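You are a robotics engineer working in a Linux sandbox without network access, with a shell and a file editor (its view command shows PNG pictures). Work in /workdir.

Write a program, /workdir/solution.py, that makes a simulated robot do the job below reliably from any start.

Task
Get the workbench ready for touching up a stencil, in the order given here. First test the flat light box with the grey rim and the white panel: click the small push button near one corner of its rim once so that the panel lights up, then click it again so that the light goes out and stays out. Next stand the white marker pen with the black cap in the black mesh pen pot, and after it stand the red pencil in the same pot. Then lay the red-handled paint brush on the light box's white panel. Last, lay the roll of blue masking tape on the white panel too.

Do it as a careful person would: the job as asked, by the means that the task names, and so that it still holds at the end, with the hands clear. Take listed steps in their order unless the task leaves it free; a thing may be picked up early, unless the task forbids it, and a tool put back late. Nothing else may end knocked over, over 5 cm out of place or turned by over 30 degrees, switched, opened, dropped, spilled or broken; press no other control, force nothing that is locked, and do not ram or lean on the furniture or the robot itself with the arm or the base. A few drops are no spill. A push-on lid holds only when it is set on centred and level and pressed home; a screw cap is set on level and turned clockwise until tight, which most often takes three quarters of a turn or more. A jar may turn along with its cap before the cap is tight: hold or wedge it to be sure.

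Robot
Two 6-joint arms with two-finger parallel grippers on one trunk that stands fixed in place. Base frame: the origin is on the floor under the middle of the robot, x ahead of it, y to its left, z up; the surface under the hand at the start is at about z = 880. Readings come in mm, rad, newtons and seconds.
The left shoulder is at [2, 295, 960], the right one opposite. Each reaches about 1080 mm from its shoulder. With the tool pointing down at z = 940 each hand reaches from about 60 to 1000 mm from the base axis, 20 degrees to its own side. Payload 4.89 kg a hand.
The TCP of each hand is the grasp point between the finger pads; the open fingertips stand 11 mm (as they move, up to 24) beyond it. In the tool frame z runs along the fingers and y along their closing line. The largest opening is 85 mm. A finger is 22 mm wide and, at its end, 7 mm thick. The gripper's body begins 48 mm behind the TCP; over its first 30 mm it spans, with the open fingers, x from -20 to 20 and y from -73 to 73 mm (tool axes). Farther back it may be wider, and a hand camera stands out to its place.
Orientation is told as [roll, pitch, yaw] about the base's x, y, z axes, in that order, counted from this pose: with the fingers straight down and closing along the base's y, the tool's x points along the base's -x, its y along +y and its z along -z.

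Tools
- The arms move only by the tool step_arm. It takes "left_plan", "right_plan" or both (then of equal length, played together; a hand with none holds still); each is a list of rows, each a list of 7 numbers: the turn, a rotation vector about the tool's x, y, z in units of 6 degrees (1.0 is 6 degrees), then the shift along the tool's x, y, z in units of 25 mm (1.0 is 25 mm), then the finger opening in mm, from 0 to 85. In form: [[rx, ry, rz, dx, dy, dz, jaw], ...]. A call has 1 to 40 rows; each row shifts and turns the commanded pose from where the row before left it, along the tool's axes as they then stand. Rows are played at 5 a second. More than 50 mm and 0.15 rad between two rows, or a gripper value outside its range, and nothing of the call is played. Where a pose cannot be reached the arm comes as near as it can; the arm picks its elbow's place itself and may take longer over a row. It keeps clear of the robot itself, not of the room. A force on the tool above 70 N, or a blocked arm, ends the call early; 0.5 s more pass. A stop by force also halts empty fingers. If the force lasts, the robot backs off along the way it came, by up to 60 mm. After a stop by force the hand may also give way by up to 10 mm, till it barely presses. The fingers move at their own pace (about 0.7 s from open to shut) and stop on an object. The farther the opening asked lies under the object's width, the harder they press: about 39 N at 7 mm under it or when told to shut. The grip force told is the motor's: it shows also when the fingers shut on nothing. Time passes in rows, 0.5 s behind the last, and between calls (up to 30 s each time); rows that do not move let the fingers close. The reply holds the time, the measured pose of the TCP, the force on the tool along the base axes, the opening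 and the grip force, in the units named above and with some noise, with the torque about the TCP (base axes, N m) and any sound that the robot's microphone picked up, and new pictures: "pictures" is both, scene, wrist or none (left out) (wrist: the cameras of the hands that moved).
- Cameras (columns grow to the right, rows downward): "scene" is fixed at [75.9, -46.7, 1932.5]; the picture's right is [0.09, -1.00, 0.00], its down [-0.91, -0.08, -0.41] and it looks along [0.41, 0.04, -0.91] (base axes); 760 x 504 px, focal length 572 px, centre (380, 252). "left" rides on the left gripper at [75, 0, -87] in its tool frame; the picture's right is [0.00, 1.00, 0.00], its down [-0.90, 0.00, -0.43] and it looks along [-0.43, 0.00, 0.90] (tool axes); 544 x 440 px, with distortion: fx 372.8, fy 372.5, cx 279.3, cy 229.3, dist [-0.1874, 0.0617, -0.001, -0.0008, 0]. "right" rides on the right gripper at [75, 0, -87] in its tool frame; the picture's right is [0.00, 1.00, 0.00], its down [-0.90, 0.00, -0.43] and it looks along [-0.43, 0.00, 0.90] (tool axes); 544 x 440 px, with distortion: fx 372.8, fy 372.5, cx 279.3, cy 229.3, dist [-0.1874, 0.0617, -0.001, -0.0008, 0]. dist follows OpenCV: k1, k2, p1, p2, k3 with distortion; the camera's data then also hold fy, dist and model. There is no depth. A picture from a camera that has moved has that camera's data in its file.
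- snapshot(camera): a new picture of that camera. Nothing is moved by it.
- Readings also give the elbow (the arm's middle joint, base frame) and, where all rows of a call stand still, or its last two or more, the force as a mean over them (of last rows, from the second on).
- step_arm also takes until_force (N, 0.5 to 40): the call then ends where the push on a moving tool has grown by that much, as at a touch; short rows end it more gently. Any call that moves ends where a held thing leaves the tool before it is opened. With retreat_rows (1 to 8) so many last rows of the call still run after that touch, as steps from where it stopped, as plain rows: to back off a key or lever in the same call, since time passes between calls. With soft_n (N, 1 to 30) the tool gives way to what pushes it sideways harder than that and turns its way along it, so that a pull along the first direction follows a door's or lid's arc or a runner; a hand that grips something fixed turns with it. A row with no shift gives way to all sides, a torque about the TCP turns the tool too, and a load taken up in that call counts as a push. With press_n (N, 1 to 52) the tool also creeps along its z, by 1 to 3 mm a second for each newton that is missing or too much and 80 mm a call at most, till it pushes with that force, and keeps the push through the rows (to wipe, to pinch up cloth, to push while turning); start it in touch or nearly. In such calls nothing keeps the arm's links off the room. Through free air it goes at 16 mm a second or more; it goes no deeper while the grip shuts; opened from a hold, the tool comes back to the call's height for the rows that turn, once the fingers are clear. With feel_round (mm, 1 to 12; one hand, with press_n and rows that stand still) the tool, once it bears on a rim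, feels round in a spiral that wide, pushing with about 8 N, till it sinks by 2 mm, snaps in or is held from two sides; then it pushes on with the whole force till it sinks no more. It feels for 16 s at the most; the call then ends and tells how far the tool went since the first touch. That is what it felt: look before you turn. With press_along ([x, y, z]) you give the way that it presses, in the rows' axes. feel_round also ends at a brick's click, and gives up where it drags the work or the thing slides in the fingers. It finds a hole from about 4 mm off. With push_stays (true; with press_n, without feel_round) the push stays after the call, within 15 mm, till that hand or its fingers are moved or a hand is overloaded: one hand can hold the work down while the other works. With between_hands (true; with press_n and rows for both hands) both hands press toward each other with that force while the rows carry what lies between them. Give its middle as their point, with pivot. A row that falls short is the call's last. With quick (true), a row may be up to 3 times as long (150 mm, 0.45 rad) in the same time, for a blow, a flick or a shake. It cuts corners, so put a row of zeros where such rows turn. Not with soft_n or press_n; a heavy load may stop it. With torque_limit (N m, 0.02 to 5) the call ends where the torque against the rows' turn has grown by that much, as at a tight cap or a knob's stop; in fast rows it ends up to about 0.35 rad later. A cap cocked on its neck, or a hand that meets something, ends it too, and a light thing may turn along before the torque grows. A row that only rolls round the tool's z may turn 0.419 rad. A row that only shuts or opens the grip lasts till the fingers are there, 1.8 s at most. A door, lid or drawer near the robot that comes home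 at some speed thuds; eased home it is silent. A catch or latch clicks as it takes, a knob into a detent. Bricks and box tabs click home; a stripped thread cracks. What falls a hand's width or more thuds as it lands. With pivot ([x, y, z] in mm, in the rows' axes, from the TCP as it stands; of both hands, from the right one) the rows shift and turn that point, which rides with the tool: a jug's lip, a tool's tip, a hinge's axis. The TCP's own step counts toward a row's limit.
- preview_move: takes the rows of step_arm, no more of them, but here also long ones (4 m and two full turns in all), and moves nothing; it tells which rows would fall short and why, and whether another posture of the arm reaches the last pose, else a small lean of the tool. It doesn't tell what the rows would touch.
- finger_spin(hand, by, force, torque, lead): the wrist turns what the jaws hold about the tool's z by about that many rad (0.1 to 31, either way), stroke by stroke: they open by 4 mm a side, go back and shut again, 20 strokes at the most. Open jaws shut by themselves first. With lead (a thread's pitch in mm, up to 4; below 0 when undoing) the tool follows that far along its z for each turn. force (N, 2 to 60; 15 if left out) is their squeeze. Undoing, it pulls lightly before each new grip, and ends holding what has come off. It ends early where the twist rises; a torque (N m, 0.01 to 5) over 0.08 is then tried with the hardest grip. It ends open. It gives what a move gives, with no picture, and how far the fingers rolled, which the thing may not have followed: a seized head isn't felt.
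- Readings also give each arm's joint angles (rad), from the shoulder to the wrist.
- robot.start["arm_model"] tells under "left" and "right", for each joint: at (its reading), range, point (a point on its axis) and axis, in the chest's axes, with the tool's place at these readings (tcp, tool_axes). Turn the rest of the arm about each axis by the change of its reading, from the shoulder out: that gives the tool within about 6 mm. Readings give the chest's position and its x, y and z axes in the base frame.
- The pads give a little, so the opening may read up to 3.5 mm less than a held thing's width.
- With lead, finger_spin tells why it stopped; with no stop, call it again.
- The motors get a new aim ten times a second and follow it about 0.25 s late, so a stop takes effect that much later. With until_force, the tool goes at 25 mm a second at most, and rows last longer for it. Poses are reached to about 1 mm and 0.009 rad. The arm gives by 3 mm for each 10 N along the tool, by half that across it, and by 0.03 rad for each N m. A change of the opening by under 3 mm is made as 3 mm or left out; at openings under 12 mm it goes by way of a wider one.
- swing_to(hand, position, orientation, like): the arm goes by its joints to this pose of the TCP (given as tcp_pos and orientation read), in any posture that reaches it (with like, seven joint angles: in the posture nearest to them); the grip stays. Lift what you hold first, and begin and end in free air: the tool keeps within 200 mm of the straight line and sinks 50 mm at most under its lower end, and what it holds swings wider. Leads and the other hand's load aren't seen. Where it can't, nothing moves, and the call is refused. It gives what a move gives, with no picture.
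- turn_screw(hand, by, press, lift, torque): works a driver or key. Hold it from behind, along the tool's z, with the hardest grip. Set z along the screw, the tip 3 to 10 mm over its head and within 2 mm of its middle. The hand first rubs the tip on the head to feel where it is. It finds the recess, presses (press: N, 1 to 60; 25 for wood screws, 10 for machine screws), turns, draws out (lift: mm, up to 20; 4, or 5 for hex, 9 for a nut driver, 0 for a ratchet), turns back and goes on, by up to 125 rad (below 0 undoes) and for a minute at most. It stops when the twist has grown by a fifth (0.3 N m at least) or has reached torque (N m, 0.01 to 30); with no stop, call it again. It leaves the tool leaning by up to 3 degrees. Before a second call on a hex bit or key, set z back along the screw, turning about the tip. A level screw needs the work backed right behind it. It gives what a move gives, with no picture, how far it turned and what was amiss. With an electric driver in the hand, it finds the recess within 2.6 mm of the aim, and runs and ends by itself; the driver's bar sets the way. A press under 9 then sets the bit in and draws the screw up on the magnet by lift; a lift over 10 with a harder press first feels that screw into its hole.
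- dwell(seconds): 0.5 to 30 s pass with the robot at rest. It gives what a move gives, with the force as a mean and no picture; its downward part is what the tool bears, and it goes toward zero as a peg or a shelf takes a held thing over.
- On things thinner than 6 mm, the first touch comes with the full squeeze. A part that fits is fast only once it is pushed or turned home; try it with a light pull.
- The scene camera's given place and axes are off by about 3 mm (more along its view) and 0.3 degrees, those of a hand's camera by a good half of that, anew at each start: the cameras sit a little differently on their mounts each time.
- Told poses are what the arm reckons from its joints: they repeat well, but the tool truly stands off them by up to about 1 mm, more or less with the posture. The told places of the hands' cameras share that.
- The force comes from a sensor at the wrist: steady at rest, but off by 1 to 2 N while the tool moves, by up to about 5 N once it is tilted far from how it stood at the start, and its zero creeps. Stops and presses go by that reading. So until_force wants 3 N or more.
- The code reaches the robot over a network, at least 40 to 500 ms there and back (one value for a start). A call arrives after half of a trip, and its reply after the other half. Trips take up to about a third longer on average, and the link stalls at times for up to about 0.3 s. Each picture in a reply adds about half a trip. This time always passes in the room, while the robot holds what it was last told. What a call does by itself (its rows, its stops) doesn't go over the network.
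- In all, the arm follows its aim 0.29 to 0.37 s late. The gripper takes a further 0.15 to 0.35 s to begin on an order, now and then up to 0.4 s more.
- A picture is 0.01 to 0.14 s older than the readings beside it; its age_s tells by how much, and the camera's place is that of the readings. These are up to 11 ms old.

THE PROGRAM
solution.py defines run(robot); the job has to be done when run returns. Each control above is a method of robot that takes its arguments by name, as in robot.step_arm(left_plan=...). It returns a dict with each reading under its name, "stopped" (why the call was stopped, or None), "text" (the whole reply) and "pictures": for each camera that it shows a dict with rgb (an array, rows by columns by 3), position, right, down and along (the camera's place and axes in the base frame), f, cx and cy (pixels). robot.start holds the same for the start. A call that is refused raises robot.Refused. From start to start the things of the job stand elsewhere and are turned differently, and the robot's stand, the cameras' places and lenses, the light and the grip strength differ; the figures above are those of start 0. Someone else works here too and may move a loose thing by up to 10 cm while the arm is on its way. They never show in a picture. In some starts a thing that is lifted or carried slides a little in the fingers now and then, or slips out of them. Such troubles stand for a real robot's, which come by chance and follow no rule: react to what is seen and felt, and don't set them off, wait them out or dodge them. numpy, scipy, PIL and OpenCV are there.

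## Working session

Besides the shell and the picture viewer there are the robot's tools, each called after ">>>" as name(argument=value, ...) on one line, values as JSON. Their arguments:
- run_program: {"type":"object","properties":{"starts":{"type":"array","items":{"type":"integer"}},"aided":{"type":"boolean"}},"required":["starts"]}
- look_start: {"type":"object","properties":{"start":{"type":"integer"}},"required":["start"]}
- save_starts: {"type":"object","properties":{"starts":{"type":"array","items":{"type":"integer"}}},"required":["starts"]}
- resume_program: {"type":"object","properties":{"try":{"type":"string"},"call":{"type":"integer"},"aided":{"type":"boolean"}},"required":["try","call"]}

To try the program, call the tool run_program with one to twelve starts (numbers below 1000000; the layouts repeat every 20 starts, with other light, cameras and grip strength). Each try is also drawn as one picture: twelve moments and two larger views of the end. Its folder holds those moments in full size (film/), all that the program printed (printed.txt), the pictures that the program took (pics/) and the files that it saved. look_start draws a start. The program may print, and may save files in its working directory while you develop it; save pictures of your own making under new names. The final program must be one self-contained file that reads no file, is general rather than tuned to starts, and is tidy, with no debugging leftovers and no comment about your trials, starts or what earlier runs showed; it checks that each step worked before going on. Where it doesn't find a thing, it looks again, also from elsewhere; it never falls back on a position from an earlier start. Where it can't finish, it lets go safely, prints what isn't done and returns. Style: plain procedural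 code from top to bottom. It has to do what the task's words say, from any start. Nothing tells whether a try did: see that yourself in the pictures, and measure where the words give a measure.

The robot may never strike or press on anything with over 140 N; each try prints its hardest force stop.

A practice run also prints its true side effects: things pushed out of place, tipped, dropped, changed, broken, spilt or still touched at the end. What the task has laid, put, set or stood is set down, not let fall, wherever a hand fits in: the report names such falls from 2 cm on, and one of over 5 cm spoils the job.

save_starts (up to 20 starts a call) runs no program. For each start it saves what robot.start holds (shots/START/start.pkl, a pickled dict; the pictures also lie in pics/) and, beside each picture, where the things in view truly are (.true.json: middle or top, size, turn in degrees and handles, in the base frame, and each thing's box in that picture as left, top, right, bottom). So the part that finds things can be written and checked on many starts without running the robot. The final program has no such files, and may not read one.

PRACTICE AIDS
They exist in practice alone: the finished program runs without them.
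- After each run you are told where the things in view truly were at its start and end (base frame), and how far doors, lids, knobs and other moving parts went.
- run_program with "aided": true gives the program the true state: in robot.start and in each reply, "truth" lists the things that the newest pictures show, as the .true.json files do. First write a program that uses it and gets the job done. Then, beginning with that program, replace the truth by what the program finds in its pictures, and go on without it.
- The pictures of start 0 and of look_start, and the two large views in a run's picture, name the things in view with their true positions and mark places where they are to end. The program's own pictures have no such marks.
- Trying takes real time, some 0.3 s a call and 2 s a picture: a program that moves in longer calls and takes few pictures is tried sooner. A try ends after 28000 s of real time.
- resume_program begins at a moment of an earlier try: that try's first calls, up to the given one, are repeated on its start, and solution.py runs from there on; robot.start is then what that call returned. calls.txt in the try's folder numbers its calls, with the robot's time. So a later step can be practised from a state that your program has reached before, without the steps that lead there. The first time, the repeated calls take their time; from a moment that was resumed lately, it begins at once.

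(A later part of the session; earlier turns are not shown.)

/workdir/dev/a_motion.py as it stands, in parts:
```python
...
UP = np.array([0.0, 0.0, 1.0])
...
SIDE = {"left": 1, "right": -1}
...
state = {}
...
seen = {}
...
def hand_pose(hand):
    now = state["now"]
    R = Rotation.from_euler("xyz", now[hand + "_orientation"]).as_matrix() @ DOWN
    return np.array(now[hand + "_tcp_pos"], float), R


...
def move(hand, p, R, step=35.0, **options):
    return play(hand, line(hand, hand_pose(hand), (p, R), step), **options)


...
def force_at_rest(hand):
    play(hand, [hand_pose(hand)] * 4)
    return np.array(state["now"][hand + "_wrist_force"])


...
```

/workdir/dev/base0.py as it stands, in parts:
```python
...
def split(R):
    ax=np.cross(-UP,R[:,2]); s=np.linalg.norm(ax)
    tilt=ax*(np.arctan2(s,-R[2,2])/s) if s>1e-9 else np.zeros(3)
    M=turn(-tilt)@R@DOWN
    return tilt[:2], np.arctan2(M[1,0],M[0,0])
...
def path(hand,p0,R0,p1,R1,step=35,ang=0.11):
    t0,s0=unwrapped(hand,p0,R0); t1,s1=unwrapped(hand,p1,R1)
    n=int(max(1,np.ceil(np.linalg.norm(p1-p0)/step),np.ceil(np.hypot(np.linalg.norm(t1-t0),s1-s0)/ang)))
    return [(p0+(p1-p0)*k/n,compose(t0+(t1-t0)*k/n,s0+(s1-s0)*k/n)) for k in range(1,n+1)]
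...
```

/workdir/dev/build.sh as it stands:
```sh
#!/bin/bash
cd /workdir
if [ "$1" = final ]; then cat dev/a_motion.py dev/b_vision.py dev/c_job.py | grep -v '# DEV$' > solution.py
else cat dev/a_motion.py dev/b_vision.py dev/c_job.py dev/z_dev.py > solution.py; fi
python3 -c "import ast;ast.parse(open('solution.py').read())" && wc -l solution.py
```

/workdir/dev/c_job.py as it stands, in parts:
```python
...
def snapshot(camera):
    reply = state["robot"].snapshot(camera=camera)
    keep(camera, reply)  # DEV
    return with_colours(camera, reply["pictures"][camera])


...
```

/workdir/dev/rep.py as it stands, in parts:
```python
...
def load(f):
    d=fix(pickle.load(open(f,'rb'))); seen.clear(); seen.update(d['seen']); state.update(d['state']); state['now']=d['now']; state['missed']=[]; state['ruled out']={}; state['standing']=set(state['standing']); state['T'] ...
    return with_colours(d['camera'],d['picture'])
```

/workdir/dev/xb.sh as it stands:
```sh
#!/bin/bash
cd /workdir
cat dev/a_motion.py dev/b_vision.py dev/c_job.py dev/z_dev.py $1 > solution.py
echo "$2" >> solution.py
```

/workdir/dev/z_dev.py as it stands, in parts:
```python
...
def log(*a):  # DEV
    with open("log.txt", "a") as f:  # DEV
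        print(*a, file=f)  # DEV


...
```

```bash
cd /workdir; cat > dev/gripcall.py <<'E'
import sys,re
for r in sys.argv[1:]:
    L=open(f'runs/{r}/log.txt').read().split('STEP tape')[1].split('\n')
    for l in L:
        m=re.match(r'\s+t(\d+) l .*jaw (1[5-8]\.\d) (\d+\.\d)',l)
        if m:
            t=int(m.group(1)); break
    c=[l.split() for l in open(f'runs/{r}/calls.txt') if l[0].isdigit()]
    print(r,[(x[0],x[1],x[3]) for x in c if abs(float(x[1])-t)<=0.51], m.group(3))
E
python3 dev/gripcall.py 022_start102 020_start102 020_start108 023_start116 022_start114 023_start114 016_start63 016_start70 014_start53 014_start54 013_start20 013_start31
cat > dev/x_fast.py <<'E'


def run(robot):
    seen.clear()
    state.update({"robot": robot, "now": robot.start, "jaw": {"left": 0.0, "right": 85.0}, "held": dict.fromkeys(SIDE),
                  "tint": dict.fromkeys(["scene", *SIDE], np.ones(3)), "standing": set(), "missed": [], "ruled out": {}})
    p, R = hand_pose("left")
    for _ in range(4):
        stop = move("left", p + 150 * UP, R, step=STEP)
        print(hand_pose("left")[0].round(), state["now"]["left_wrist_force"], state["now"]["left_opening"], (stop or "")[:90])
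        if not stop:
            break
    print(force_at_rest("left"))
    snapshot("scene")
    print([(k, state["T"].get(k, {}).get("centre"), state["T"].get(k, {}).get("tilt")) for k in ("iron", "masking tape")])
E
dev/xb.sh dev/x_fast.py 'STEP=10'
```

```text
022_start102 [('103', '262.8', 'step_arm')] 44.9
020_start102 [('92', '252.3', 'step_arm')] 44.2
020_start108 [('90', '222.8', 'step_arm')] 42.1
023_start116 [('145', '330.1', 'step_arm')] 24.6
022_start114 [('102', '229.8', 'step_arm')] 29.6
023_start114 [('101', '241.5', 'step_arm')] 29.8
016_start63 [('156', '363.7', 'step_arm')] 24.8
016_start70 [('141', '322.0', 'step_arm')] 36.0
014_start53 [('95', '220.7', 'step_arm')] 28.8
014_start54 [('94', '221.8', 'step_arm')] 43.8
013_start20 [('95', '217.4', 'step_arm')] 36.8
013_start31 [('105', '247.0', 'step_arm')] 21.7
```

>>> resume_program(try="023_start114", call=101, aided=true)

```text
start 114: the program ran to its end; ended at 247 s after 3 calls; force stops 0; side effects: masking tape is still touched; picture: runs/026_start114/film.png
truly, at the start (base frame, mm): light box power button middle [720.0, 5.0, 902.0], slid to -0.0 (shut 0.0, open 2.0); black marker middle [348.0, -45.0, 888.0], turned 90.0 degrees; pen pot middle [330.0, 60.0, 929.0], turned 90.0 degrees; pencil middle [346.0, -189.0, 884.0], turned 105.0 degrees; paint brush middle [243.0, -216.0, 888.0], turned 110.0 degrees; light box top top [571.0, -160.0, 902.0], turned 90.0 degrees; masking tape middle [227.0, 151.0, 904.0], turned 77.0 degrees; iron heat dial middle [490.0, 185.0, 967.0], turned to 0.0 degrees (shut 0.0, open 270.0); iron middle [505.0, 185.0, 964.0], turned 180.0 degrees; light box middle [580.0, -160.0, 891.0], turned 90.0 degrees; iron cord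 middle [519.0, 243.0, 901.0]; ceramic iron rest middle [505.0, 185.0, 884.0], turned 90.0 degrees; iron plug middle [788.0, 160.0, 1060.0], turned -90.0 degrees; marker cap middle [398.0, -45.0, 888.0], turned 90.0 degrees; heat gun switch middle [559.0, 394.0, 932.0], slid to -0.0 (shut 0.0, open 12.0); mixing cup middle [295.0, 400.0, 928.0], turned 90.0 degrees
truly, at the end (base frame, mm): light box power button middle [720.0, 5.0, 902.0], slid to -0.0 (shut 0.0, open 2.0); pen pot middle [330.0, 60.0, 929.0], turned 90.0 degrees; paint brush middle [526.0, -210.0, 910.0], turned 90.0 degrees; light box top top [571.0, -160.0, 902.0], turned 90.0 degrees; masking tape middle [227.0, 148.0, 1054.0], turned 74.0 degrees; iron heat dial middle [466.0, 181.0, 967.0], turned to 0.0 degrees (shut 0.0, open 270.0); iron middle [481.0, 181.0, 964.0], turned -178.0 degrees; iron cord middle [499.0, 223.0, 917.0]; mixing cup middle [295.0, 400.0, 928.0], turned 90.0 degrees; ceramic iron rest middle [505.0, 185.0, 884.0], turned 90.0 degrees; light box middle [580.0, -160.0, 891.0], turned 90.0 degrees; stirring stick middle [220.0, 400.0, 882.0], turned 90.0 degrees; spare black shirt panel middle [479.0, -585.0, 880.0], its own corners [[743.0, -786.0, 880.0], [748.0, -388.0, 880.0], [214.0, -413.0, 880.0], [214.0, -750.0, 880.0]], 100% lying open
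truly, parts that move: light box power button slides from 0 (shut) to 2 (open) mm: -0 at the start, -0 to -0 on the way, -0 at the end; iron heat dial turns from 0 (shut) to 270 (open) degrees: 0 at the start, 0 to 0 on the way, 0 at the end; heat gun switch slides from 0 (shut) to 12 (open) mm: -0 at the start, -0 to -0 on the way, -0 at the end
[ 228.  100. 1057.] [-0.2, 0.9, -0.7] 16.3 
[-0.5  0.9 -0.8]
[('iron', [481.0, 181.0, 964.0], 0), ('masking tape', [227.0, 148.0, 1054.0], 13)]
```

```bash
cd /workdir; for f in runs/0{1,2}*/log.txt; do grep -H -B2 "^LOST" $f | grep -v "^--" | grep -E "  t[0-9]+ |LOST" | awk -v f=$(echo $f | cut -d/ -f2) '/LOST/{print f, $NF, prev} {prev=$0; sub(/^[^ ]*/,"",prev); prev=substr(prev,1,40)}'; done | awk '{print $1,$2,$3,$4,$5,$6,$7,$8}' | column -c 200 | head -50
```

```text
bash: column: command not found
```

```bash
cd /workdir; python3 - <<'E'
import glob,re
n=0
for f in sorted(glob.glob('runs/0[12]*/log.txt')):
    L=open(f).read().split('\n')
    for i,l in enumerate(L):
        if l.startswith('LOST'):
            k=i
            while k>0 and not re.match(r'\s+t\d+ ',L[k]): k-=1
            # the stop that tells of the loss
            j=k
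            for q in range(k,max(k-4,0),-1):
                if 'stopped' in L[q]: j=q
            m=re.match(r'\s+t(\d+) (.) \[(.*?)\]',L[j])
            after=[x for x in L[i:i+8] if 'standing' in x and l.split()[1] in x]
            print(f.split('/')[1].replace('_start',':'), l.split()[1], np if 0 else ' '.join(str(round(float(v))) for v in m.group(3).split()), 'INPOT' if after and 'None' not in after[0].split('standing')[1][:25] else '', end=' | ')
E
```

```text
012:19 pencil 427 -168 936  | 013:33 brush 448 -108 943  | 014:42 pencil 420 -142 1074  | 014:59 brush 454 -148 960  | 014:59 brush 438 -170 922  | 014:59 brush 550 -69 962  | 016:60 marker 448 6 923  | 016:60 pencil 362 -269 922  | 016:60 brush 573 -187 958  | 016:60 tape 644 -64 1014  | 016:61 marker 495 -94 1054  | 016:61 pencil 457 -234 1008  | 016:61 brush 455 -158 944  | 016:61 tape 450 -12 1154  | 016:63 marker 437 88 1072  | 016:63 pencil 404 -78 1063  | 016:63 brush 620 -134 958  | 016:63 tape 294 216 1029  | 016:65 marker 395 54 1054  | 016:65 pencil 299 130 1172 INPOT | 016:65 brush 480 -132 954  | 016:65 brush 527 -64 963  | 016:65 tape 252 8 1024  | 016:66 marker 423 34 1088  | 016:66 pencil 373 73 1153  | 016:66 brush 574 -187 959  | 016:66 tape 269 220 1045  | 016:68 marker 338 28 1118  | 016:68 pencil 299 20 1139  | 016:68 brush 274 -228 932  | 016:68 tape 329 -119 1025  | 016:69 marker 321 102 1099  | 016:69 pencil 328 -29 1095  | 016:69 brush 452 -122 952  | 016:69 tape 277 194 1179  | 016:70 marker 308 -1 1101  | 016:70 pencil 317 -87 1035  | 016:70 brush 503 -173 957  | 016:70 tape 189 124 994  | 020:103 brush 627 -135 958  | 020:107 pencil 438 -79 1132  | 023:116 pencil 349 -166 1038  | 023:116 pencil 361 -231 937  | 023:116 pencil 360 -234 936  | 023:117 pencil 343 -62 1010  | 023:117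 brush 402 -8 943  | 023:120 pencil 384 -114 1047  | 023:120 pencil 396 -165 937  | 023:120 brush 264 -64 932  | 
```

```bash
cd /workdir; dev/build.sh final; wc -l solution.py; awk 'length>120' solution.py; grep -n -i -E "DEV|truth|open\(|pickle|log\(|start [0-9]|trial" solution.py | grep -v "np.log" ; python3 -m pyflakes solution.py 2>&1 | head; python3 -c "import ast;ast.parse(open('solution.py').read());print('ok')"; cp solution.py dev/final_v2.py
```

```text
1322 solution.py
1322 solution.py
python3.13: No module named pyflakes
ok
```

>>> run_program(starts=[300,301,302,303,304,305,306,307,308,309], aided=false)

```text
start 300: the program ran to its end; ended at 324 s after 112 calls; force stops 0; side effects: none; picture: runs/027_start300/film.png
truly, at the start (base frame, mm): light box power button middle [770.0, 55.0, 902.0], slid to -0.0 (shut 0.0, open 2.0); black marker middle [398.0, 5.0, 888.0], turned 90.0 degrees; pen pot middle [408.0, 91.0, 929.0], turned 87.0 degrees; pencil middle [306.0, -275.0, 884.0], turned 6.0 degrees; paint brush middle [273.0, -28.0, 888.0], turned -105.0 degrees; light box top top [621.0, -110.0, 902.0], turned 90.0 degrees; masking tape middle [274.0, 208.0, 906.0], turned 73.0 degrees; iron heat dial middle [540.0, 235.0, 967.0], turned to 0.0 degrees (shut 0.0, open 270.0); iron middle [555.0, 235.0, 964.0], turned 180.0 degrees; iron cord middle [570.0, 295.0, 901.0]; ceramic iron rest middle [555.0, 235.0, 884.0], turned 90.0 degrees; iron plug middle [838.0, 210.0, 1060.0], turned -90.0 degrees; funnel middle [725.0, 210.0, 1492.0], turned -90.0 degrees; heat gun switch middle [609.0, 444.0, 932.0], slid to -0.0 (shut 0.0, open 12.0); marker cap middle [448.0, 5.0, 888.0], turned 90.0 degrees; heat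 gun middle [606.0, 506.0, 911.0], turned 90.0 degrees
truly, at the end (base frame, mm): light box power button middle [770.0, 55.0, 902.0], slid to -0.0 (shut 0.0, open 2.0); black marker middle [424.0, 91.0, 945.0], turned 11.0 degrees; pen pot middle [408.0, 91.0, 929.0], turned 87.0 degrees; pencil middle [424.0, 102.0, 957.0], turned 0.0 degrees; paint brush middle [571.0, -151.0, 910.0], turned -91.0 degrees; light box top top [621.0, -110.0, 902.0], turned 90.0 degrees; masking tape middle [667.0, -10.0, 914.0], turned 75.0 degrees; iron heat dial middle [541.0, 236.0, 967.0], turned to 0.0 degrees (shut 0.0, open 270.0); mixing cup middle [345.0, 450.0, 928.0], turned 90.0 degrees; iron middle [556.0, 236.0, 964.0], turned 179.0 degrees; iron cord middle [561.0, 289.0, 906.0]; marker cap middle [441.0, 89.0, 993.0], turned 11.0 degrees; heat gun middle [606.0, 506.0, 911.0], turned 90.0 degrees; ceramic iron rest middle [555.0, 235.0, 884.0], turned 90.0 degrees; stirring stick middle [270.0, 450.0, 882.0], turned 90.0 degrees; spare black shirt panel middle [529.0, -535.0, 880.0], its own corners [[793.0, -736.0, 880.0], [798.0, -338.0, 880.0], [264.0, -363.0, 880.0], [264.0, -700.0, 880.0]], 100% lying open
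truly, parts that move: light box power button slides from 0 (shut) to 2 (open) mm: -0 at the start, -0 to 2 on the way, -0 at the end; iron heat dial turns from 0 (shut) to 270 (open) degrees: 0 at the start, 0 to 0 on the way, 0 at the end; heat gun switch slides from 0 (shut) to 12 (open) mm: -0 at the start, -0 to -0 on the way, -0 at the end
All steps are done.

start 301: the program ran to its end; ended at 285 s after 113 calls; force stops 0; side effects: none; picture: runs/027_start301/film.png
truly, at the start (base frame, mm): light box power button middle [820.0, -45.0, 902.0], slid to -0.0 (shut 0.0, open 2.0); black marker middle [448.0, -95.0, 888.0], turned 90.0 degrees; pen pot middle [430.0, 10.0, 929.0], turned 90.0 degrees; pencil middle [461.0, -283.0, 884.0], turned 111.0 degrees; paint brush middle [340.0, -150.0, 888.0], turned 90.0 degrees; light box top top [671.0, -210.0, 902.0], turned 90.0 degrees; masking tape middle [324.0, 108.0, 906.0], turned 73.0 degrees; iron heat dial middle [590.0, 136.0, 967.0], turned to 0.0 degrees (shut 0.0, open 270.0); iron middle [605.0, 136.0, 964.0], turned 180.0 degrees; marker cap middle [498.0, -95.0, 888.0], turned 90.0 degrees; tub of green ink middle [775.0, -420.0, 1471.0], turned -90.0 degrees; light box middle [680.0, -210.0, 891.0], turned 90.0 degrees; ceramic iron rest middle [605.0, 135.0, 884.0], turned 90.0 degrees; mixing cup middle [395.0, 350.0, 928.0], turned 90.0 degrees; iron cord middle [620.0, 196.0, 901.0]
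truly, at the end (base frame, mm): light box power button middle [820.0, -45.0, 902.0], slid to -0.0 (shut 0.0, open 2.0); black marker middle [446.0, 11.0, 945.0], turned 7.0 degrees; pen pot middle [430.0, 10.0, 929.0], turned 90.0 degrees; pencil middle [443.0, 0.0, 955.0], turned 170.0 degrees; paint brush middle [626.0, -257.0, 910.0], turned 91.0 degrees; light box top top [671.0, -210.0, 902.0], turned 90.0 degrees; masking tape middle [720.0, -110.0, 914.0], turned 45.0 degrees; mixing cup middle [395.0, 350.0, 928.0], turned 90.0 degrees; stirring stick middle [320.0, 350.0, 882.0], turned 90.0 degrees; kitchen scale tare button middle [339.0, 475.0, 899.0], slid to -0.0 (shut 0.0, open 2.0); heat gun middle [656.0, 407.0, 911.0], turned 90.0 degrees; kitchen scale middle [425.0, 530.0, 889.0], turned -90.0 degrees; heat gun switch middle [658.0, 344.0, 932.0], slid to -0.0 (shut 0.0, open 12.0); iron heat dial middle [591.0, 136.0, 967.0], turned to 0.0 degrees (shut 0.0, open 270.0); iron middle [606.0, 136.0, 964.0], turned 180.0 degrees; steel plate for the heat gun middle [652.0, 420.0, 881.0], turned 90.0 degrees
truly, parts that move: light box power button slides from 0 (shut) to 2 (open) mm: -0 at the start, -0 to 1.4 on the way, -0 at the end; iron heat dial turns from 0 (shut) to 270 (open) degrees: 0 at the start, 0 to 0 on the way, 0 at the end; kitchen scale tare button slides from 0 (shut) to 2 (open) mm: -0 at the start, -0 to -0 on the way, -0 at the end; heat gun switch slides from 0 (shut) to 12 (open) mm: -0 at the start, -0 to -0 on the way, -0 at the end
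All steps are done.

start 302: the program ran to its end; ended at 295 s after 109 calls; force stops 0; side effects: none; picture: runs/027_start302/film.png
truly, at the start (base frame, mm): light box power button middle [770.0, 55.0, 902.0], slid to -0.0 (shut 0.0, open 2.0); black marker middle [398.0, 5.0, 888.0], turned 90.0 degrees; pen pot middle [400.0, 90.0, 929.0], turned -21.0 degrees; pencil middle [397.0, -223.0, 884.0], turned 84.0 degrees; paint brush middle [280.0, -37.0, 888.0], turned 98.0 degrees; light box top top [621.0, -110.0, 902.0], turned 90.0 degrees; masking tape middle [274.0, 208.0, 906.0], turned 73.0 degrees; iron heat dial middle [540.0, 235.0, 967.0], turned to 0.0 degrees (shut 0.0, open 270.0); funnel middle [725.0, 210.0, 1492.0], turned -90.0 degrees; iron middle [555.0, 235.0, 964.0], turned 180.0 degrees; marker cap middle [448.0, 5.0, 888.0], turned 90.0 degrees; measuring jug middle [725.0, 20.0, 1502.0], turned -90.0 degrees
truly, at the end (base frame, mm): light box power button middle [770.0, 55.0, 902.0], slid to -0.0 (shut 0.0, open 2.0); black marker middle [415.0, 84.0, 945.0], turned 9.0 degrees; pen pot middle [400.0, 90.0, 929.0], turned -21.0 degrees; pencil middle [416.0, 97.0, 956.0], turned 171.0 degrees; paint brush middle [573.0, -155.0, 910.0], turned 90.0 degrees; light box top top [621.0, -110.0, 902.0], turned 90.0 degrees; masking tape middle [669.0, -11.0, 914.0], turned 72.0 degrees; iron heat dial middle [544.0, 237.0, 967.0], turned to 0.0 degrees (shut 0.0, open 270.0); mixing cup middle [345.0, 450.0, 928.0], turned 90.0 degrees; iron middle [559.0, 237.0, 964.0], turned 178.0 degrees; iron cord middle [577.0, 292.0, 904.0]; heat gun middle [606.0, 506.0, 911.0], turned 90.0 degrees; marker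 cap middle [432.0, 81.0, 993.0], turned 9.0 degrees; ceramic iron rest middle [555.0, 235.0, 884.0], turned 90.0 degrees; stirring stick middle [270.0, 450.0, 882.0], turned 90.0 degrees; spare black shirt panel middle [529.0, -535.0, 880.0], its own corners [[793.0, -736.0, 880.0], [798.0, -338.0, 880.0], [264.0, -363.0, 880.0], [264.0, -700.0, 880.0]], 100% lying open
truly, parts that move: light box power button slides from 0 (shut) to 2 (open) mm: -0 at the start, -0 to 2 on the way, -0 at the end; iron heat dial turns from 0 (shut) to 270 (open) degrees: 0 at the start, 0 to 0 on the way, 0 at the end; heat gun switch slides from 0 (shut) to 12 (open) mm: -0 at the start, -0 to -0 on the way, -0 at the end
All steps are done.

start 303: the program ran to its end; ended at 279 s after 113 calls; force stops 0; side effects: none; picture: runs/027_start303/film.png
truly, at the start (base frame, mm): light box power button middle [820.0, 105.0, 902.0], slid to -0.0 (shut 0.0, open 2.0); black marker middle [448.0, 55.0, 888.0], turned 90.0 degrees; pen pot middle [348.0, 144.0, 929.0], turned -98.0 degrees; pencil middle [420.0, -180.0, 884.0], turned 90.0 degrees; paint brush middle [347.0, -91.0, 888.0], turned -81.0 degrees; light box top top [671.0, -60.0, 902.0], turned 90.0 degrees; masking tape middle [327.0, 251.0, 903.0], turned 77.0 degrees; iron heat dial middle [590.0, 285.0, 967.0], turned to 0.0 degrees (shut 0.0, open 270.0); iron middle [605.0, 285.0, 964.0], turned 180.0 degrees; iron cord middle [619.0, 343.0, 901.0]; ceramic iron rest middle [605.0, 285.0, 884.0], turned 90.0 degrees; marker cap middle [498.0, 55.0, 888.0], turned 90.0 degrees; funnel middle [775.0, 260.0, 1492.0], turned -90.0 degrees; mixing cup middle [395.0, 500.0, 928.0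], turned 90.0 degrees; kitchen timer middle [775.0, 400.0, 1447.0], turned -90.0 degrees; heat gun switch middle [659.0, 494.0, 932.0], slid to -0.0 (shut 0.0, open 12.0)
truly, at the end (base frame, mm): light box power button middle [820.0, 105.0, 902.0], slid to -0.0 (shut 0.0, open 2.0); black marker middle [363.0, 150.0, 945.0], turned 21.0 degrees; pen pot middle [348.0, 144.0, 929.0], turned -98.0 degrees; pencil middle [364.0, 137.0, 955.0], turned -175.0 degrees; paint brush middle [625.0, -104.0, 910.0], turned -90.0 degrees; light box top top [671.0, -60.0, 902.0], turned 90.0 degrees; masking tape middle [719.0, 37.0, 914.0], turned 89.0 degrees; marker cap middle [379.0, 155.0, 993.0], turned 21.0 degrees; iron heat dial middle [593.0, 288.0, 967.0], turned to 0.0 degrees (shut 0.0, open 270.0); iron middle [608.0, 287.0, 964.0], turned 178.0 degrees; iron cord middle [621.0, 344.0, 901.0]; stirring stick middle [320.0, 500.0, 882.0], turned 90.0 degrees; ceramic iron rest middle [605.0, 285.0, 884.0], turned 90.0 degrees; spare black shirt panel middle [579.0, -485.0, 880.0], its own corners [[843.0, -686.0, 880.0], [848.0, -288.0, 880.0], [314.0, -313.0, 880.0], [314.0, -650.0, 880.0]], 100% lying open; heat gun switch middle [659.0, 494.0, 932.0], slid to -0.0 (shut 0.0, open 12.0); heat gun middle [656.0, 556.0, 911.0], turned 90.0 degrees
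truly, parts that move: light box power button slides from 0 (shut) to 2 (open) mm: -0 at the start, -0 to 0.8 on the way, -0 at the end; iron heat dial turns from 0 (shut) to 270 (open) degrees: 0 at the start, 0 to 0 on the way, 0 at the end; heat gun switch slides from 0 (shut) to 12 (open) mm: -0 at the start, -0 to -0 on the way, -0 at the end
All steps are done.

start 304: the program ran to its end; ended at 315 s after 125 calls; force stops 0; side effects: none; picture: runs/027_start304/film.png
truly, at the start (base frame, mm): light box power button middle [770.0, 55.0, 902.0], slid to -0.0 (shut 0.0, open 2.0); black marker middle [398.0, 5.0, 888.0], turned 90.0 degrees; pen pot middle [380.0, 110.0, 929.0], turned 90.0 degrees; pencil middle [389.0, -193.0, 884.0], turned -128.0 degrees; paint brush middle [290.0, -50.0, 888.0], turned 90.0 degrees; light box top top [621.0, -110.0, 902.0], turned 90.0 degrees; masking tape middle [274.0, 208.0, 906.0], turned 73.0 degrees; iron heat dial middle [540.0, 235.0, 967.0], turned to 0.0 degrees (shut 0.0, open 270.0); iron middle [555.0, 235.0, 964.0], turned 180.0 degrees; iron cord middle [570.0, 295.0, 901.0]; ceramic iron rest middle [555.0, 235.0, 884.0], turned 90.0 degrees; marker cap middle [448.0, 5.0, 888.0], turned 90.0 degrees; iron plug middle [838.0, 210.0, 1060.0], turned -90.0 degrees; light box middle [630.0, -110.0, 891.0], turned 90.0 degrees; heat gun switch middle [609.0, 444.0, 932.0], slid to -0.0 (shut 0.0, open 12.0); heat gun middle [606.0, 506.0, 911.0], turned 90.0 degrees
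truly, at the end (base frame, mm): light box power button middle [770.0, 55.0, 902.0], slid to -0.0 (shut 0.0, open 2.0); black marker middle [396.0, 109.0, 945.0], turned 9.0 degrees; pen pot middle [380.0, 110.0, 929.0], turned 90.0 degrees; pencil middle [395.0, 121.0, 956.0], turned -180.0 degrees; paint brush middle [575.0, -158.0, 910.0], turned 91.0 degrees; light box top top [621.0, -110.0, 902.0], turned 90.0 degrees; masking tape middle [669.0, -13.0, 914.0], turned 75.0 degrees; iron heat dial middle [542.0, 236.0, 967.0], turned to 0.0 degrees (shut 0.0, open 270.0); mixing cup middle [345.0, 450.0, 928.0], turned 90.0 degrees; iron middle [557.0, 236.0, 964.0], turned 179.0 degrees; marker cap middle [413.0, 109.0, 993.0], turned 9.0 degrees; iron cord middle [574.0, 287.0, 907.0]; heat gun switch middle [609.0, 444.0, 932.0], slid to -0.0 (shut 0.0, open 12.0); heat gun middle [606.0, 506.0, 911.0], turned 90.0 degrees; ceramic iron rest middle [555.0, 235.0, 884.0], turned 90.0 degrees; stirring stick middle [270.0, 450.0, 882.0], turned 90.0 degrees
truly, parts that move: light box power button slides from 0 (shut) to 2 (open) mm: -0 at the start, -0 to 2 on the way, -0 at the end; iron heat dial turns from 0 (shut) to 270 (open) degrees: 0 at the start, 0 to 0 on the way, 0 at the end; heat gun switch slides from 0 (shut) to 12 (open) mm: -0 at the start, -0 to -0 on the way, -0 at the end; kitchen scale tare button slides from 0 (shut) to 2 (open) mm: -0 at the start, -0 to -0 on the way, -0 at the end
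All steps are done.

start 305: the program ran to its end; ended at 289 s after 109 calls; force stops 0; side effects: none; picture: runs/027_start305/film.png
truly, at the start (base frame, mm): light box power button middle [720.0, 105.0, 902.0], slid to -0.0 (shut 0.0, open 2.0); black marker middle [348.0, 55.0, 888.0], turned 90.0 degrees; pen pot middle [304.0, 128.0, 929.0], turned -165.0 degrees; pencil middle [307.0, -61.0, 884.0], turned 105.0 degrees; paint brush middle [218.0, -75.0, 888.0], turned -83.0 degrees; light box top top [571.0, -60.0, 902.0], turned 90.0 degrees; masking tape middle [223.0, 263.0, 906.0], turned 72.0 degrees; iron heat dial middle [490.0, 285.0, 967.0], turned to 0.0 degrees (shut 0.0, open 270.0); funnel middle [675.0, 260.0, 1492.0], turned -90.0 degrees; kitchen timer middle [675.0, 400.0, 1447.0], turned -90.0 degrees; iron middle [505.0, 285.0, 964.0], turned 180.0 degrees; iron plug middle [788.0, 260.0, 1060.0], turned -90.0 degrees; iron cord middle [521.0, 347.0, 901.0]; ceramic iron rest middle [505.0, 285.0, 884.0], turned 90.0 degrees; marker cap middle [398.0, 55.0, 888.0], turned 90.0 degrees; heat gun switch middle [559.0, 494.0, 932.0], slid to -0.0 (shut 0.0, open 12.0)
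truly, at the end (base frame, mm): light box power button middle [720.0, 105.0, 902.0], slid to -0.0 (shut 0.0, open 2.0); black marker middle [319.0, 129.0, 945.0], turned 13.0 degrees; pen pot middle [304.0, 128.0, 929.0], turned -165.0 degrees; pencil middle [332.0, 116.0, 968.0], turned -174.0 degrees; paint brush middle [520.0, -101.0, 910.0], turned -90.0 degrees; light box top top [571.0, -60.0, 902.0], turned 90.0 degrees; masking tape middle [617.0, 39.0, 914.0], turned 73.0 degrees; iron heat dial middle [490.0, 285.0, 967.0], turned to 0.0 degrees (shut 0.0, open 270.0); iron middle [505.0, 285.0, 964.0], turned 180.0 degrees; iron cord middle [507.0, 337.0, 904.0]; ceramic iron rest middle [505.0, 285.0, 884.0], turned 90.0 degrees; marker cap middle [336.0, 129.0, 992.0], turned 13.0 degrees; mixing cup middle [295.0, 500.0, 928.0], turned 90.0 degrees; spare black shirt panel middle [479.0, -485.0, 880.0], its own corners [[743.0, -686.0, 880.0], [748.0, -288.0, 880.0], [214.0, -313.0, 880.0], [214.0, -650.0, 880.0]], 100% lying open; heat gun middle [556.0, 556.0, 911.0], turned 90.0 degrees; stirring stick middle [220.0, 500.0, 882.0], turned 90.0 degrees
truly, parts that move: light box power button slides from 0 (shut) to 2 (open) mm: -0 at the start, -0 to 1.5 on the way, -0 at the end; iron heat dial turns from 0 (shut) to 270 (open) degrees: 0 at the start, 0 to 0 on the way, 0 at the end; heat gun switch slides from 0 (shut) to 12 (open) mm: -0 at the start, -0 to -0 on the way, -0 at the end
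All steps are done.

start 306: the program ran to its end; ended at 299 s after 111 calls; force stops 0; side effects: none; picture: runs/027_start306/film.png
truly, at the start (base frame, mm): light box power button middle [770.0, 55.0, 902.0], slid to -0.0 (shut 0.0, open 2.0); black marker middle [398.0, 5.0, 888.0], turned 90.0 degrees; pen pot middle [380.0, 110.0, 929.0], turned 90.0 degrees; pencil middle [391.0, -158.0, 884.0], turned -75.0 degrees; paint brush middle [280.0, -137.0, 888.0], turned -91.0 degrees; light box top top [621.0, -110.0, 902.0], turned 90.0 degrees; masking tape middle [274.0, 208.0, 906.0], turned 73.0 degrees; iron heat dial middle [540.0, 235.0, 967.0], turned to 0.0 degrees (shut 0.0, open 270.0); iron middle [555.0, 235.0, 964.0], turned 180.0 degrees; iron cord middle [570.0, 295.0, 901.0]; ceramic iron rest middle [555.0, 235.0, 884.0], turned 90.0 degrees; funnel middle [725.0, 210.0, 1492.0], turned -90.0 degrees; iron plug middle [838.0, 210.0, 1060.0], turned -90.0 degrees; marker cap middle [448.0, 5.0, 888.0], turned 90.0 degrees; heat gun switch middle [609.0, 444.0, 932.0], slid to -0.0 (shut 0.0, open 12.0); measuring jug middle [725.0, 20.0, 1502.0], turned -90.0 degrees
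truly, at the end (base frame, mm): light box power button middle [770.0, 55.0, 902.0], slid to -0.0 (shut 0.0, open 2.0); black marker middle [394.0, 116.0, 945.0], turned 25.0 degrees; pen pot middle [380.0, 110.0, 929.0], turned 90.0 degrees; pencil middle [378.0, 125.0, 955.0], turned -87.0 degrees; paint brush middle [571.0, -154.0, 910.0], turned -91.0 degrees; light box top top [621.0, -110.0, 902.0], turned 90.0 degrees; masking tape middle [670.0, -12.0, 914.0], turned 73.0 degrees; iron heat dial middle [541.0, 236.0, 967.0], turned to 0.0 degrees (shut 0.0, open 270.0); marker cap middle [410.0, 121.0, 993.0], turned 25.0 degrees; iron middle [556.0, 236.0, 964.0], turned 179.0 degrees; iron cord middle [577.0, 289.0, 904.0]; heat gun switch middle [609.0, 444.0, 932.0], slid to -0.0 (shut 0.0, open 12.0); heat gun middle [606.0, 506.0, 911.0], turned 90.0 degrees; ceramic iron rest middle [555.0, 235.0, 884.0], turned 90.0 degrees; stirring stick middle [270.0, 450.0, 882.0], turned 90.0 degrees; spare black shirt panel middle [529.0, -535.0, 880.0], its own corners [[793.0, -736.0, 880.0], [798.0, -338.0, 880.0], [264.0, -363.0, 880.0], [264.0, -700.0, 880.0]], 100% lying open
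truly, parts that move: light box power button slides from 0 (shut) to 2 (open) mm: -0 at the start, -0 to 1.1 on the way, -0 at the end; iron heat dial turns from 0 (shut) to 270 (open) degrees: 0 at the start, 0 to 0 on the way, 0 at the end; heat gun switch slides from 0 (shut) to 12 (open) mm: -0 at the start, -0 to -0 on the way, -0 at the end
All steps are done.

start 307: the program ran to its end; ended at 316 s after 110 calls; force stops 0; side effects: none; picture: runs/027_start307/film.png
truly, at the start (base frame, mm): light box power button middle [820.0, -45.0, 902.0], slid to -0.0 (shut 0.0, open 2.0); black marker middle [448.0, -95.0, 888.0], turned 90.0 degrees; pen pot middle [430.0, -25.0, 929.0], turned -97.0 degrees; pencil middle [382.0, -367.0, 884.0], turned 6.0 degrees; paint brush middle [303.0, -92.0, 888.0], turned 83.0 degrees; light box top top [671.0, -210.0, 902.0], turned 90.0 degrees; masking tape middle [324.0, 108.0, 906.0], turned 73.0 degrees; iron heat dial middle [590.0, 136.0, 967.0], turned to 0.0 degrees (shut 0.0, open 270.0); iron middle [605.0, 136.0, 964.0], turned 180.0 degrees; ceramic iron rest middle [605.0, 135.0, 884.0], turned 90.0 degrees; iron cord middle [620.0, 196.0, 901.0]; marker cap middle [498.0, -95.0, 888.0], turned 90.0 degrees; mixing cup middle [395.0, 350.0, 928.0], turned 90.0 degrees; light box middle [680.0, -210.0, 891.0], turned 90.0 degrees; heat gun switch middle [658.0, 344.0, 932.0], slid to -0.0 (shut 0.0, open 12.0); heat gun middle [656.0, 407.0, 911.0], turned 90.0 degrees
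truly, at the end (base frame, mm): light box power button middle [820.0, -45.0, 902.0], slid to -0.0 (shut 0.0, open 2.0); black marker middle [444.0, -20.0, 945.0], turned 11.0 degrees; pen pot middle [430.0, -25.0, 929.0], turned -97.0 degrees; pencil middle [447.0, -31.0, 956.0], turned 2.0 degrees; paint brush middle [627.0, -255.0, 910.0], turned 91.0 degrees; light box top top [671.0, -210.0, 902.0], turned 90.0 degrees; masking tape middle [720.0, -112.0, 914.0], turned 44.0 degrees; mixing cup middle [395.0, 350.0, 928.0], turned 90.0 degrees; stirring stick middle [320.0, 350.0, 882.0], turned 90.0 degrees; kitchen scale tare button middle [339.0, 475.0, 899.0], slid to -0.0 (shut 0.0, open 2.0); heat gun middle [656.0, 407.0, 911.0], turned 90.0 degrees; kitchen scale middle [425.0, 530.0, 889.0], turned -90.0 degrees; heat gun switch middle [658.0, 344.0, 932.0], slid to -0.0 (shut 0.0, open 12.0); iron heat dial middle [592.0, 136.0, 967.0], turned to 0.0 degrees (shut 0.0, open 270.0); iron cord middle [624.0, 189.0, 905.0]; iron middle [607.0, 136.0, 964.0], turned 179.0 degrees
truly, parts that move: light box power button slides from 0 (shut) to 2 (open) mm: -0 at the start, -0 to 2 on the way, -0 at the end; iron heat dial turns from 0 (shut) to 270 (open) degrees: 0 at the start, 0 to 0 on the way, 0 at the end; heat gun switch slides from 0 (shut) to 12 (open) mm: -0 at the start, -0 to -0 on the way, -0 at the end; kitchen scale tare button slides from 0 (shut) to 2 (open) mm: -0 at the start, -0 to -0 on the way, -0 at the end
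All steps are done.

start 308: the program ran to its end; ended at 339 s after 129 calls; force stops 0; side effects: none; picture: runs/027_start308/film.png
truly, at the start (base frame, mm): light box power button middle [720.0, 5.0, 902.0], slid to -0.0 (shut 0.0, open 2.0); black marker middle [348.0, -45.0, 888.0], turned 90.0 degrees; pen pot middle [330.0, 60.0, 929.0], turned 90.0 degrees; pencil middle [191.0, -178.0, 884.0], turned -87.0 degrees; paint brush middle [271.0, -196.0, 888.0], turned -85.0 degrees; light box top top [571.0, -160.0, 902.0], turned 90.0 degrees; masking tape middle [227.0, 151.0, 903.0], turned 77.0 degrees; iron heat dial middle [490.0, 185.0, 967.0], turned to 0.0 degrees (shut 0.0, open 270.0); iron middle [505.0, 186.0, 964.0], turned 180.0 degrees; ceramic iron rest middle [505.0, 185.0, 884.0], turned 90.0 degrees; iron cord middle [519.0, 244.0, 901.0]; funnel middle [675.0, 160.0, 1492.0], turned -90.0 degrees; iron plug middle [788.0, 160.0, 1060.0], turned -90.0 degrees; marker cap middle [398.0, -45.0, 888.0], turned 90.0 degrees; heat gun switch middle [558.0, 394.0, 932.0], slid to -0.0 (shut 0.0, open 12.0); heat gun middle [556.0, 457.0, 911.0], turned 90.0 degrees
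truly, at the end (base frame, mm): light box power button middle [720.0, 5.0, 902.0], slid to -0.0 (shut 0.0, open 2.0); black marker middle [344.0, 69.0, 945.0], turned 7.0 degrees; pen pot middle [330.0, 60.0, 929.0], turned 90.0 degrees; pencil middle [347.0, 55.0, 955.0], turned -167.0 degrees; paint brush middle [526.0, -207.0, 910.0], turned -90.0 degrees; light box top top [571.0, -160.0, 902.0], turned 90.0 degrees; masking tape middle [608.0, -52.0, 914.0], turned 60.0 degrees; iron heat dial middle [486.0, 186.0, 967.0], turned to 0.0 degrees (shut 0.0, open 270.0); mixing cup middle [295.0, 400.0, 928.0], turned 90.0 degrees; heat gun middle [556.0, 457.0, 911.0], turned 90.0 degrees; iron cord middle [512.0, 229.0, 913.0]; iron middle [501.0, 186.0, 964.0], turned 180.0 degrees; ceramic iron rest middle [505.0, 185.0, 884.0], turned 90.0 degrees; steel plate for the heat gun middle [552.0, 470.0, 881.0], turned 90.0 degrees; marker cap middle [360.0, 73.0, 993.0], turned 7.0 degrees; stirring stick middle [220.0, 400.0, 882.0], turned 90.0 degrees
truly, parts that move: light box power button slides from 0 (shut) to 2 (open) mm: -0 at the start, -0 to 1.6 on the way, -0 at the end; iron heat dial turns from 0 (shut) to 270 (open) degrees: 0 at the start, 0 to 0 on the way, 0 at the end; heat gun switch slides from 0 (shut) to 12 (open) mm: -0 at the start, -0 to -0 on the way, -0 at the end
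All steps are done.

start 309: the program ran to its end; ended at 351 s after 129 calls; force stops 0; side effects: none; picture: runs/027_start309/film.png
truly, at the start (base frame, mm): light box power button middle [720.0, 105.0, 902.0], slid to -0.0 (shut 0.0, open 2.0); black marker middle [348.0, 55.0, 888.0], turned 90.0 degrees; pen pot middle [271.0, 138.0, 929.0], turned 90.0 degrees; pencil middle [370.0, -89.0, 884.0], turned 98.0 degrees; paint brush middle [229.0, -49.0, 888.0], turned -83.0 degrees; light box top top [571.0, -60.0, 902.0], turned 90.0 degrees; masking tape middle [223.0, 263.0, 906.0], turned 72.0 degrees; iron heat dial middle [490.0, 285.0, 967.0], turned to 0.0 degrees (shut 0.0, open 270.0); funnel middle [675.0, 260.0, 1492.0], turned -90.0 degrees; iron middle [505.0, 285.0, 964.0], turned 180.0 degrees; iron plug middle [788.0, 260.0, 1060.0], turned -90.0 degrees; light box middle [580.0, -60.0, 891.0], turned 90.0 degrees; iron cord middle [521.0, 347.0, 901.0]; ceramic iron rest middle [505.0, 285.0, 884.0], turned 90.0 degrees; measuring jug middle [675.0, 70.0, 1502.0], turned -90.0 degrees; marker cap middle [398.0, 55.0, 888.0], turned 90.0 degrees
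truly, at the end (base frame, mm): light box power button middle [720.0, 105.0, 902.0], slid to -0.0 (shut 0.0, open 2.0); black marker middle [287.0, 138.0, 945.0], turned 9.0 degrees; pen pot middle [271.0, 138.0, 929.0], turned 90.0 degrees; pencil middle [278.0, 124.0, 955.0], turned 121.0 degrees; paint brush middle [524.0, -103.0, 910.0], turned -90.0 degrees; light box top top [571.0, -60.0, 902.0], turned 90.0 degrees; masking tape middle [619.0, 38.0, 914.0], turned 75.0 degrees; iron heat dial middle [494.0, 287.0, 967.0], turned to 0.0 degrees (shut 0.0, open 270.0); iron middle [509.0, 286.0, 964.0], turned 179.0 degrees; iron cord middle [521.0, 340.0, 905.0]; ceramic iron rest middle [505.0, 285.0, 884.0], turned 90.0 degrees; marker cap middle [304.0, 138.0, 993.0], turned 9.0 degrees; spare black shirt panel middle [479.0, -485.0, 880.0], its own corners [[743.0, -686.0, 880.0], [748.0, -288.0, 880.0], [214.0, -313.0, 880.0], [214.0, -650.0, 880.0]], 100% lying open; heat gun middle [556.0, 556.0, 911.0], turned 90.0 degrees; steel plate for the heat gun middle [552.0, 570.0, 881.0], turned 90.0 degrees; light box middle [580.0, -60.0, 891.0], turned 90.0 degrees
truly, parts that move: light box power button slides from 0 (shut) to 2 (open) mm: -0 at the start, -0 to 1.1 on the way, -0 at the end; iron heat dial turns from 0 (shut) to 270 (open) degrees: 0 at the start, 0 to 0 on the way, 0 at the end; heat gun switch slides from 0 (shut) to 12 (open) mm: -0 at the start, -0 to -0 on the way, -0 at the end
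All steps are done.
```

```bash
cd /workdir; cat > dev/lightsheet.py <<'E'
import sys,glob,os
from PIL import Image, ImageDraw
import numpy as np
run=sys.argv[1]
ds=sorted(glob.glob(f'runs/{run}_start*'))
W=Image.new('RGB',(2*(3*170+270),((len(ds)+1)//2)*180))
for i,d in enumerate(ds):
    fs=sorted(glob.glob(d+'/pics/*.png'))
    fs=[f for f in fs if not os.path.basename(f).startswith('000')]
    w=[]
    for f in fs:
        if 'scene' in f:
            if w: break
        else: w.append(f)
    x0,y0=(i%2)*(3*170+270),(i//2)*180
    for k,f in enumerate(w[-3:]):
        W.paste(Image.open(f).convert('RGB').resize((170,138)),(x0+k*170,y0+20))
    last=[f for f in fs if 'scene' in f][-1]
    W.paste(Image.open(last).convert('RGB').resize((266,176)),(x0+510,y0))
    ImageDraw.Draw(W).text((x0+4,y0+4),d.split('start')[1]+' (%d views)'%len(w),fill='yellow')
W.save('/tmp/light.png')
E
python3 dev/lightsheet.py 027
```

```text
(no output)
```

View /tmp/light.png

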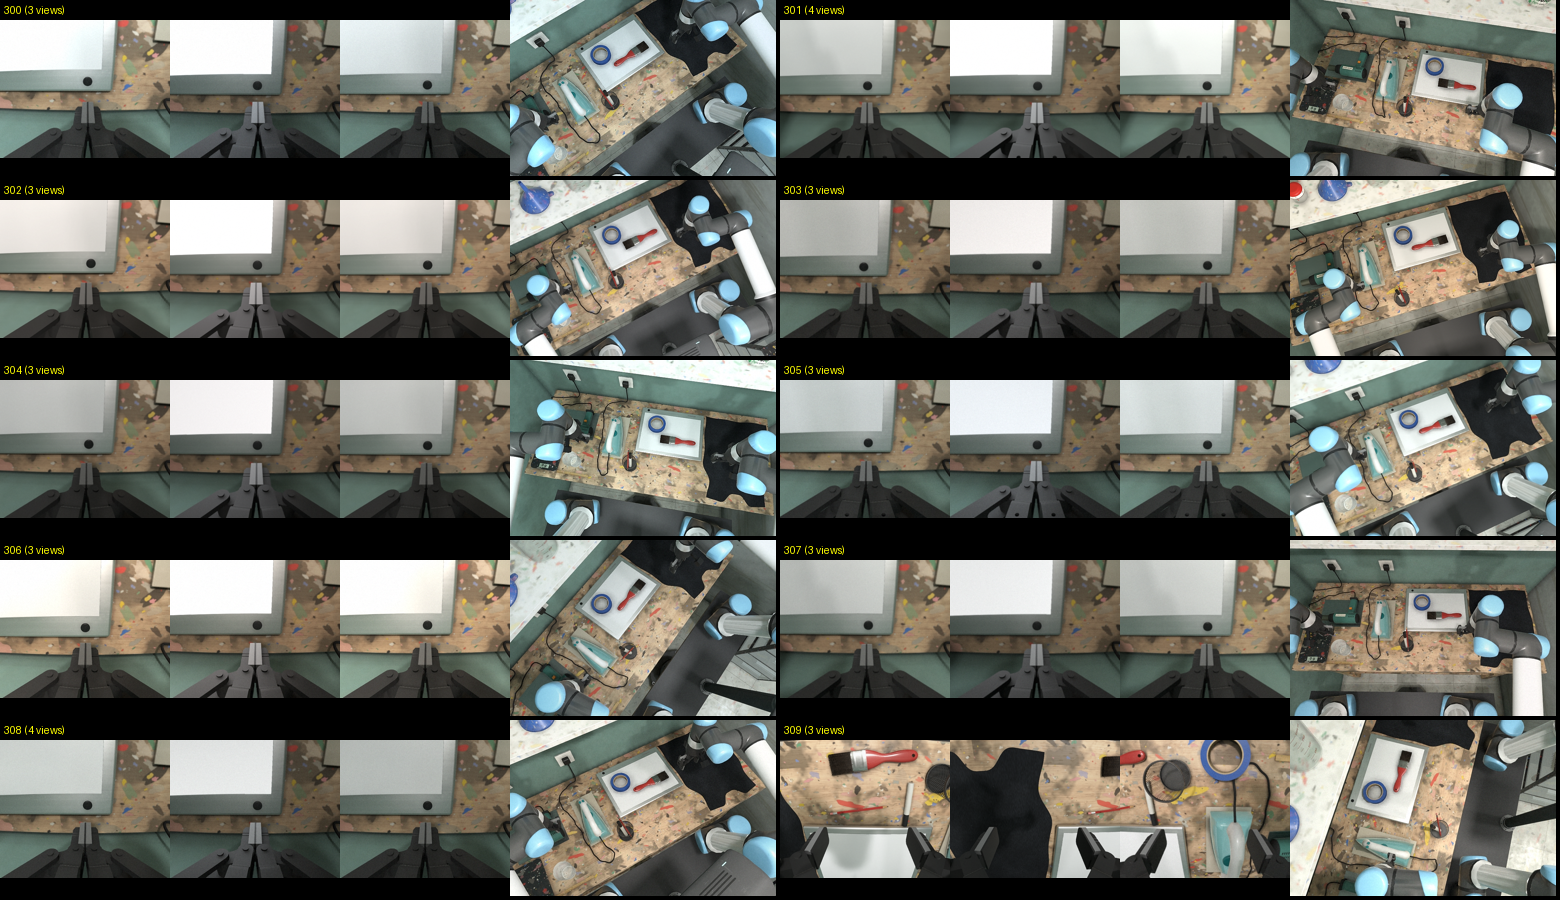

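```bash
cd /workdir; cat > dev/glow.py <<'E'
import sys,glob,os,json
from PIL import Image
import numpy as np
for run in sys.argv[1:]:
  for d in sorted(glob.glob(f'runs/{run}_start*')):
    out=[]
    for f in sorted(glob.glob(d+'/pics/*.png')):
        if 'scene' in f: continue
        j=json.load(open(f[:-3]+'json'))
        im=np.array(Image.open(f).convert('RGB')).astype(float)
        pos=j.get('position') or j.get('pos')
        if pos[0]>560 and im[20:160,40:250].max(axis=2).std()<14 and im[20:160,40:250].mean()>120 and int(os.path.basename(f)[:3])<45:
            lv=im.max(axis=2)
            out.append('%s panel %3d (min ch %3d) rim %3d wood %3d pad %3d'%(os.path.basename(f)[:3],np.median(lv[20:150,40:250]),np.median(im.min(axis=2)[20:150,40:250]),np.median(lv[200:215,60:220]),np.median(lv[20:200,400:480]),np.median(lv[275:310,262:272])))
    print(d.split('/')[1],' | '.join(out))
E
python3 dev/glow.py 027; grep -h "^glow" runs/0[12]*/log.txt | awk '{print $2,$3}' | sort | awk '{if($2=="True"){t[++a]=$1}else{f[++b]=$1}} END{print "lit",t[1],t[2],t[3],t[4],t[a]; print "off",f[1],f[b-2],f[b-1],f[b]}'; for f in runs/0[12]*/log.txt; do grep "^glow" $f | awk '{printf "%s ",$2} END{print ""}'; done | awk 'NF>=3{printf "%.2f/%.2f\n",$2/$1,$3/$1}' | sort | head -8
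```

```text
027_start300 009 panel 255 (min ch 253) rim 164 wood 160 pad 113 | 016 panel 255 (min ch 254) rim 113 wood 103 pad 156 | 023 panel 230 (min ch 219) rim 137 wood 134 pad  94
027_start301 009 panel 244 (min ch 239) rim 146 wood 151 pad 134 | 011 panel 204 (min ch 200) rim 124 wood 130 pad 111 | 018 panel 255 (min ch 255) rim 114 wood 108 pad 170 | 024 panel 243 (min ch 238) rim 149 wood 157 pad 134
027_start302 008 panel 237 (min ch 227) rim 146 wood 141 pad 109 | 014 panel 255 (min ch 255) rim 125 wood 113 pad 171 | 021 panel 231 (min ch 220) rim 142 wood 138 pad 101
027_start303 007 panel 178 (min ch 172) rim 113 wood 117 pad  99 | 013 panel 243 (min ch 237) rim  98 wood  93 pad 145 | 020 panel 191 (min ch 185) rim 121 wood 124 pad 105
027_start304 007 panel 188 (min ch 184) rim 116 wood 116 pad  84 | 013 panel 246 (min ch 243) rim 100 wood  93 pad 139 | 020 panel 193 (min ch 190) rim 119 wood 120 pad  85
027_start305 008 panel 201 (min ch 193) rim 131 wood 126 pad 106 | 014 panel 248 (min ch 238) rim 107 wood  97 pad 157 | 021 panel 216 (min ch 208) rim 139 wood 136 pad 116
027_start306 008 panel 255 (min ch 251) rim 161 wood 160 pad 112 | 014 panel 255 (min ch 254) rim 126 wood 114 pad 168 | 021 panel 255 (min ch 253) rim 168 wood 163 pad 119
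027_start307 008 panel 188 (min ch 184) rim 116 wood 133 pad 107 | 014 panel 238 (min ch 236) rim  91 wood  97 pad 140 | 021 panel 200 (min ch 196) rim 121 wood 141 pad 112
027_start308 007 panel 217 (min ch 211) rim 139 wood 137 pad 110 | 009 panel 210 (min ch 205) rim 132 wood 118 pad 107 | 016 panel 230 (min ch 228) rim  98 wood  81 pad 136 | 022 panel 186 (min ch 181) rim 116 wood 104 pad  94
027_start309 020 panel 200 (min ch 197) rim 127 wood 129 pad 106 | 026 panel 230 (min ch 227) rim  99 wood  92 pad 145 | 033 panel 203 (min ch 200) rim 129 wood 129 pad 108
lit 2.1 2.17 2.17 2.23 3.15
off 1.47 1.91 1.92 1.92
1.26/1.01
1.32/0.89
1.32/0.89
1.33/0.98
1.33/1.00
1.34/1.01
1.36/0.99
1.36/1.00
```

```bash
cd /workdir; for f in runs/0[12]*/log.txt; do grep "^glow" $f | awk -v f=$(echo $f | cut -d/ -f2) '{printf "%s ",$2} END{print f}'; done | awk 'NF>=4{printf "%.2f %.2f %s %s\n",$3/$1,$2/$1,$NF,(NF>4?"MORE":"")}' | sort -n | awk '{a[NR]=$0} END{for(i=1;i<=5;i++)print a[i]; print "...",NR; for(i=NR-5;i<=NR;i++)print a[i]}'
```

```text
0.89 1.32 020_start102 
0.89 1.32 022_start102 
0.96 1.46 013_start21 
0.98 1.33 012_start2 
0.98 1.38 012_start16 
... 68
1.01 1.65 013_start31 
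1.02 1.49 013_start27 
1.02 1.53 012_start12 
1.02 1.58 014_start57 
1.02 1.59 020_start106 
1.02 1.61 023_start123 
```

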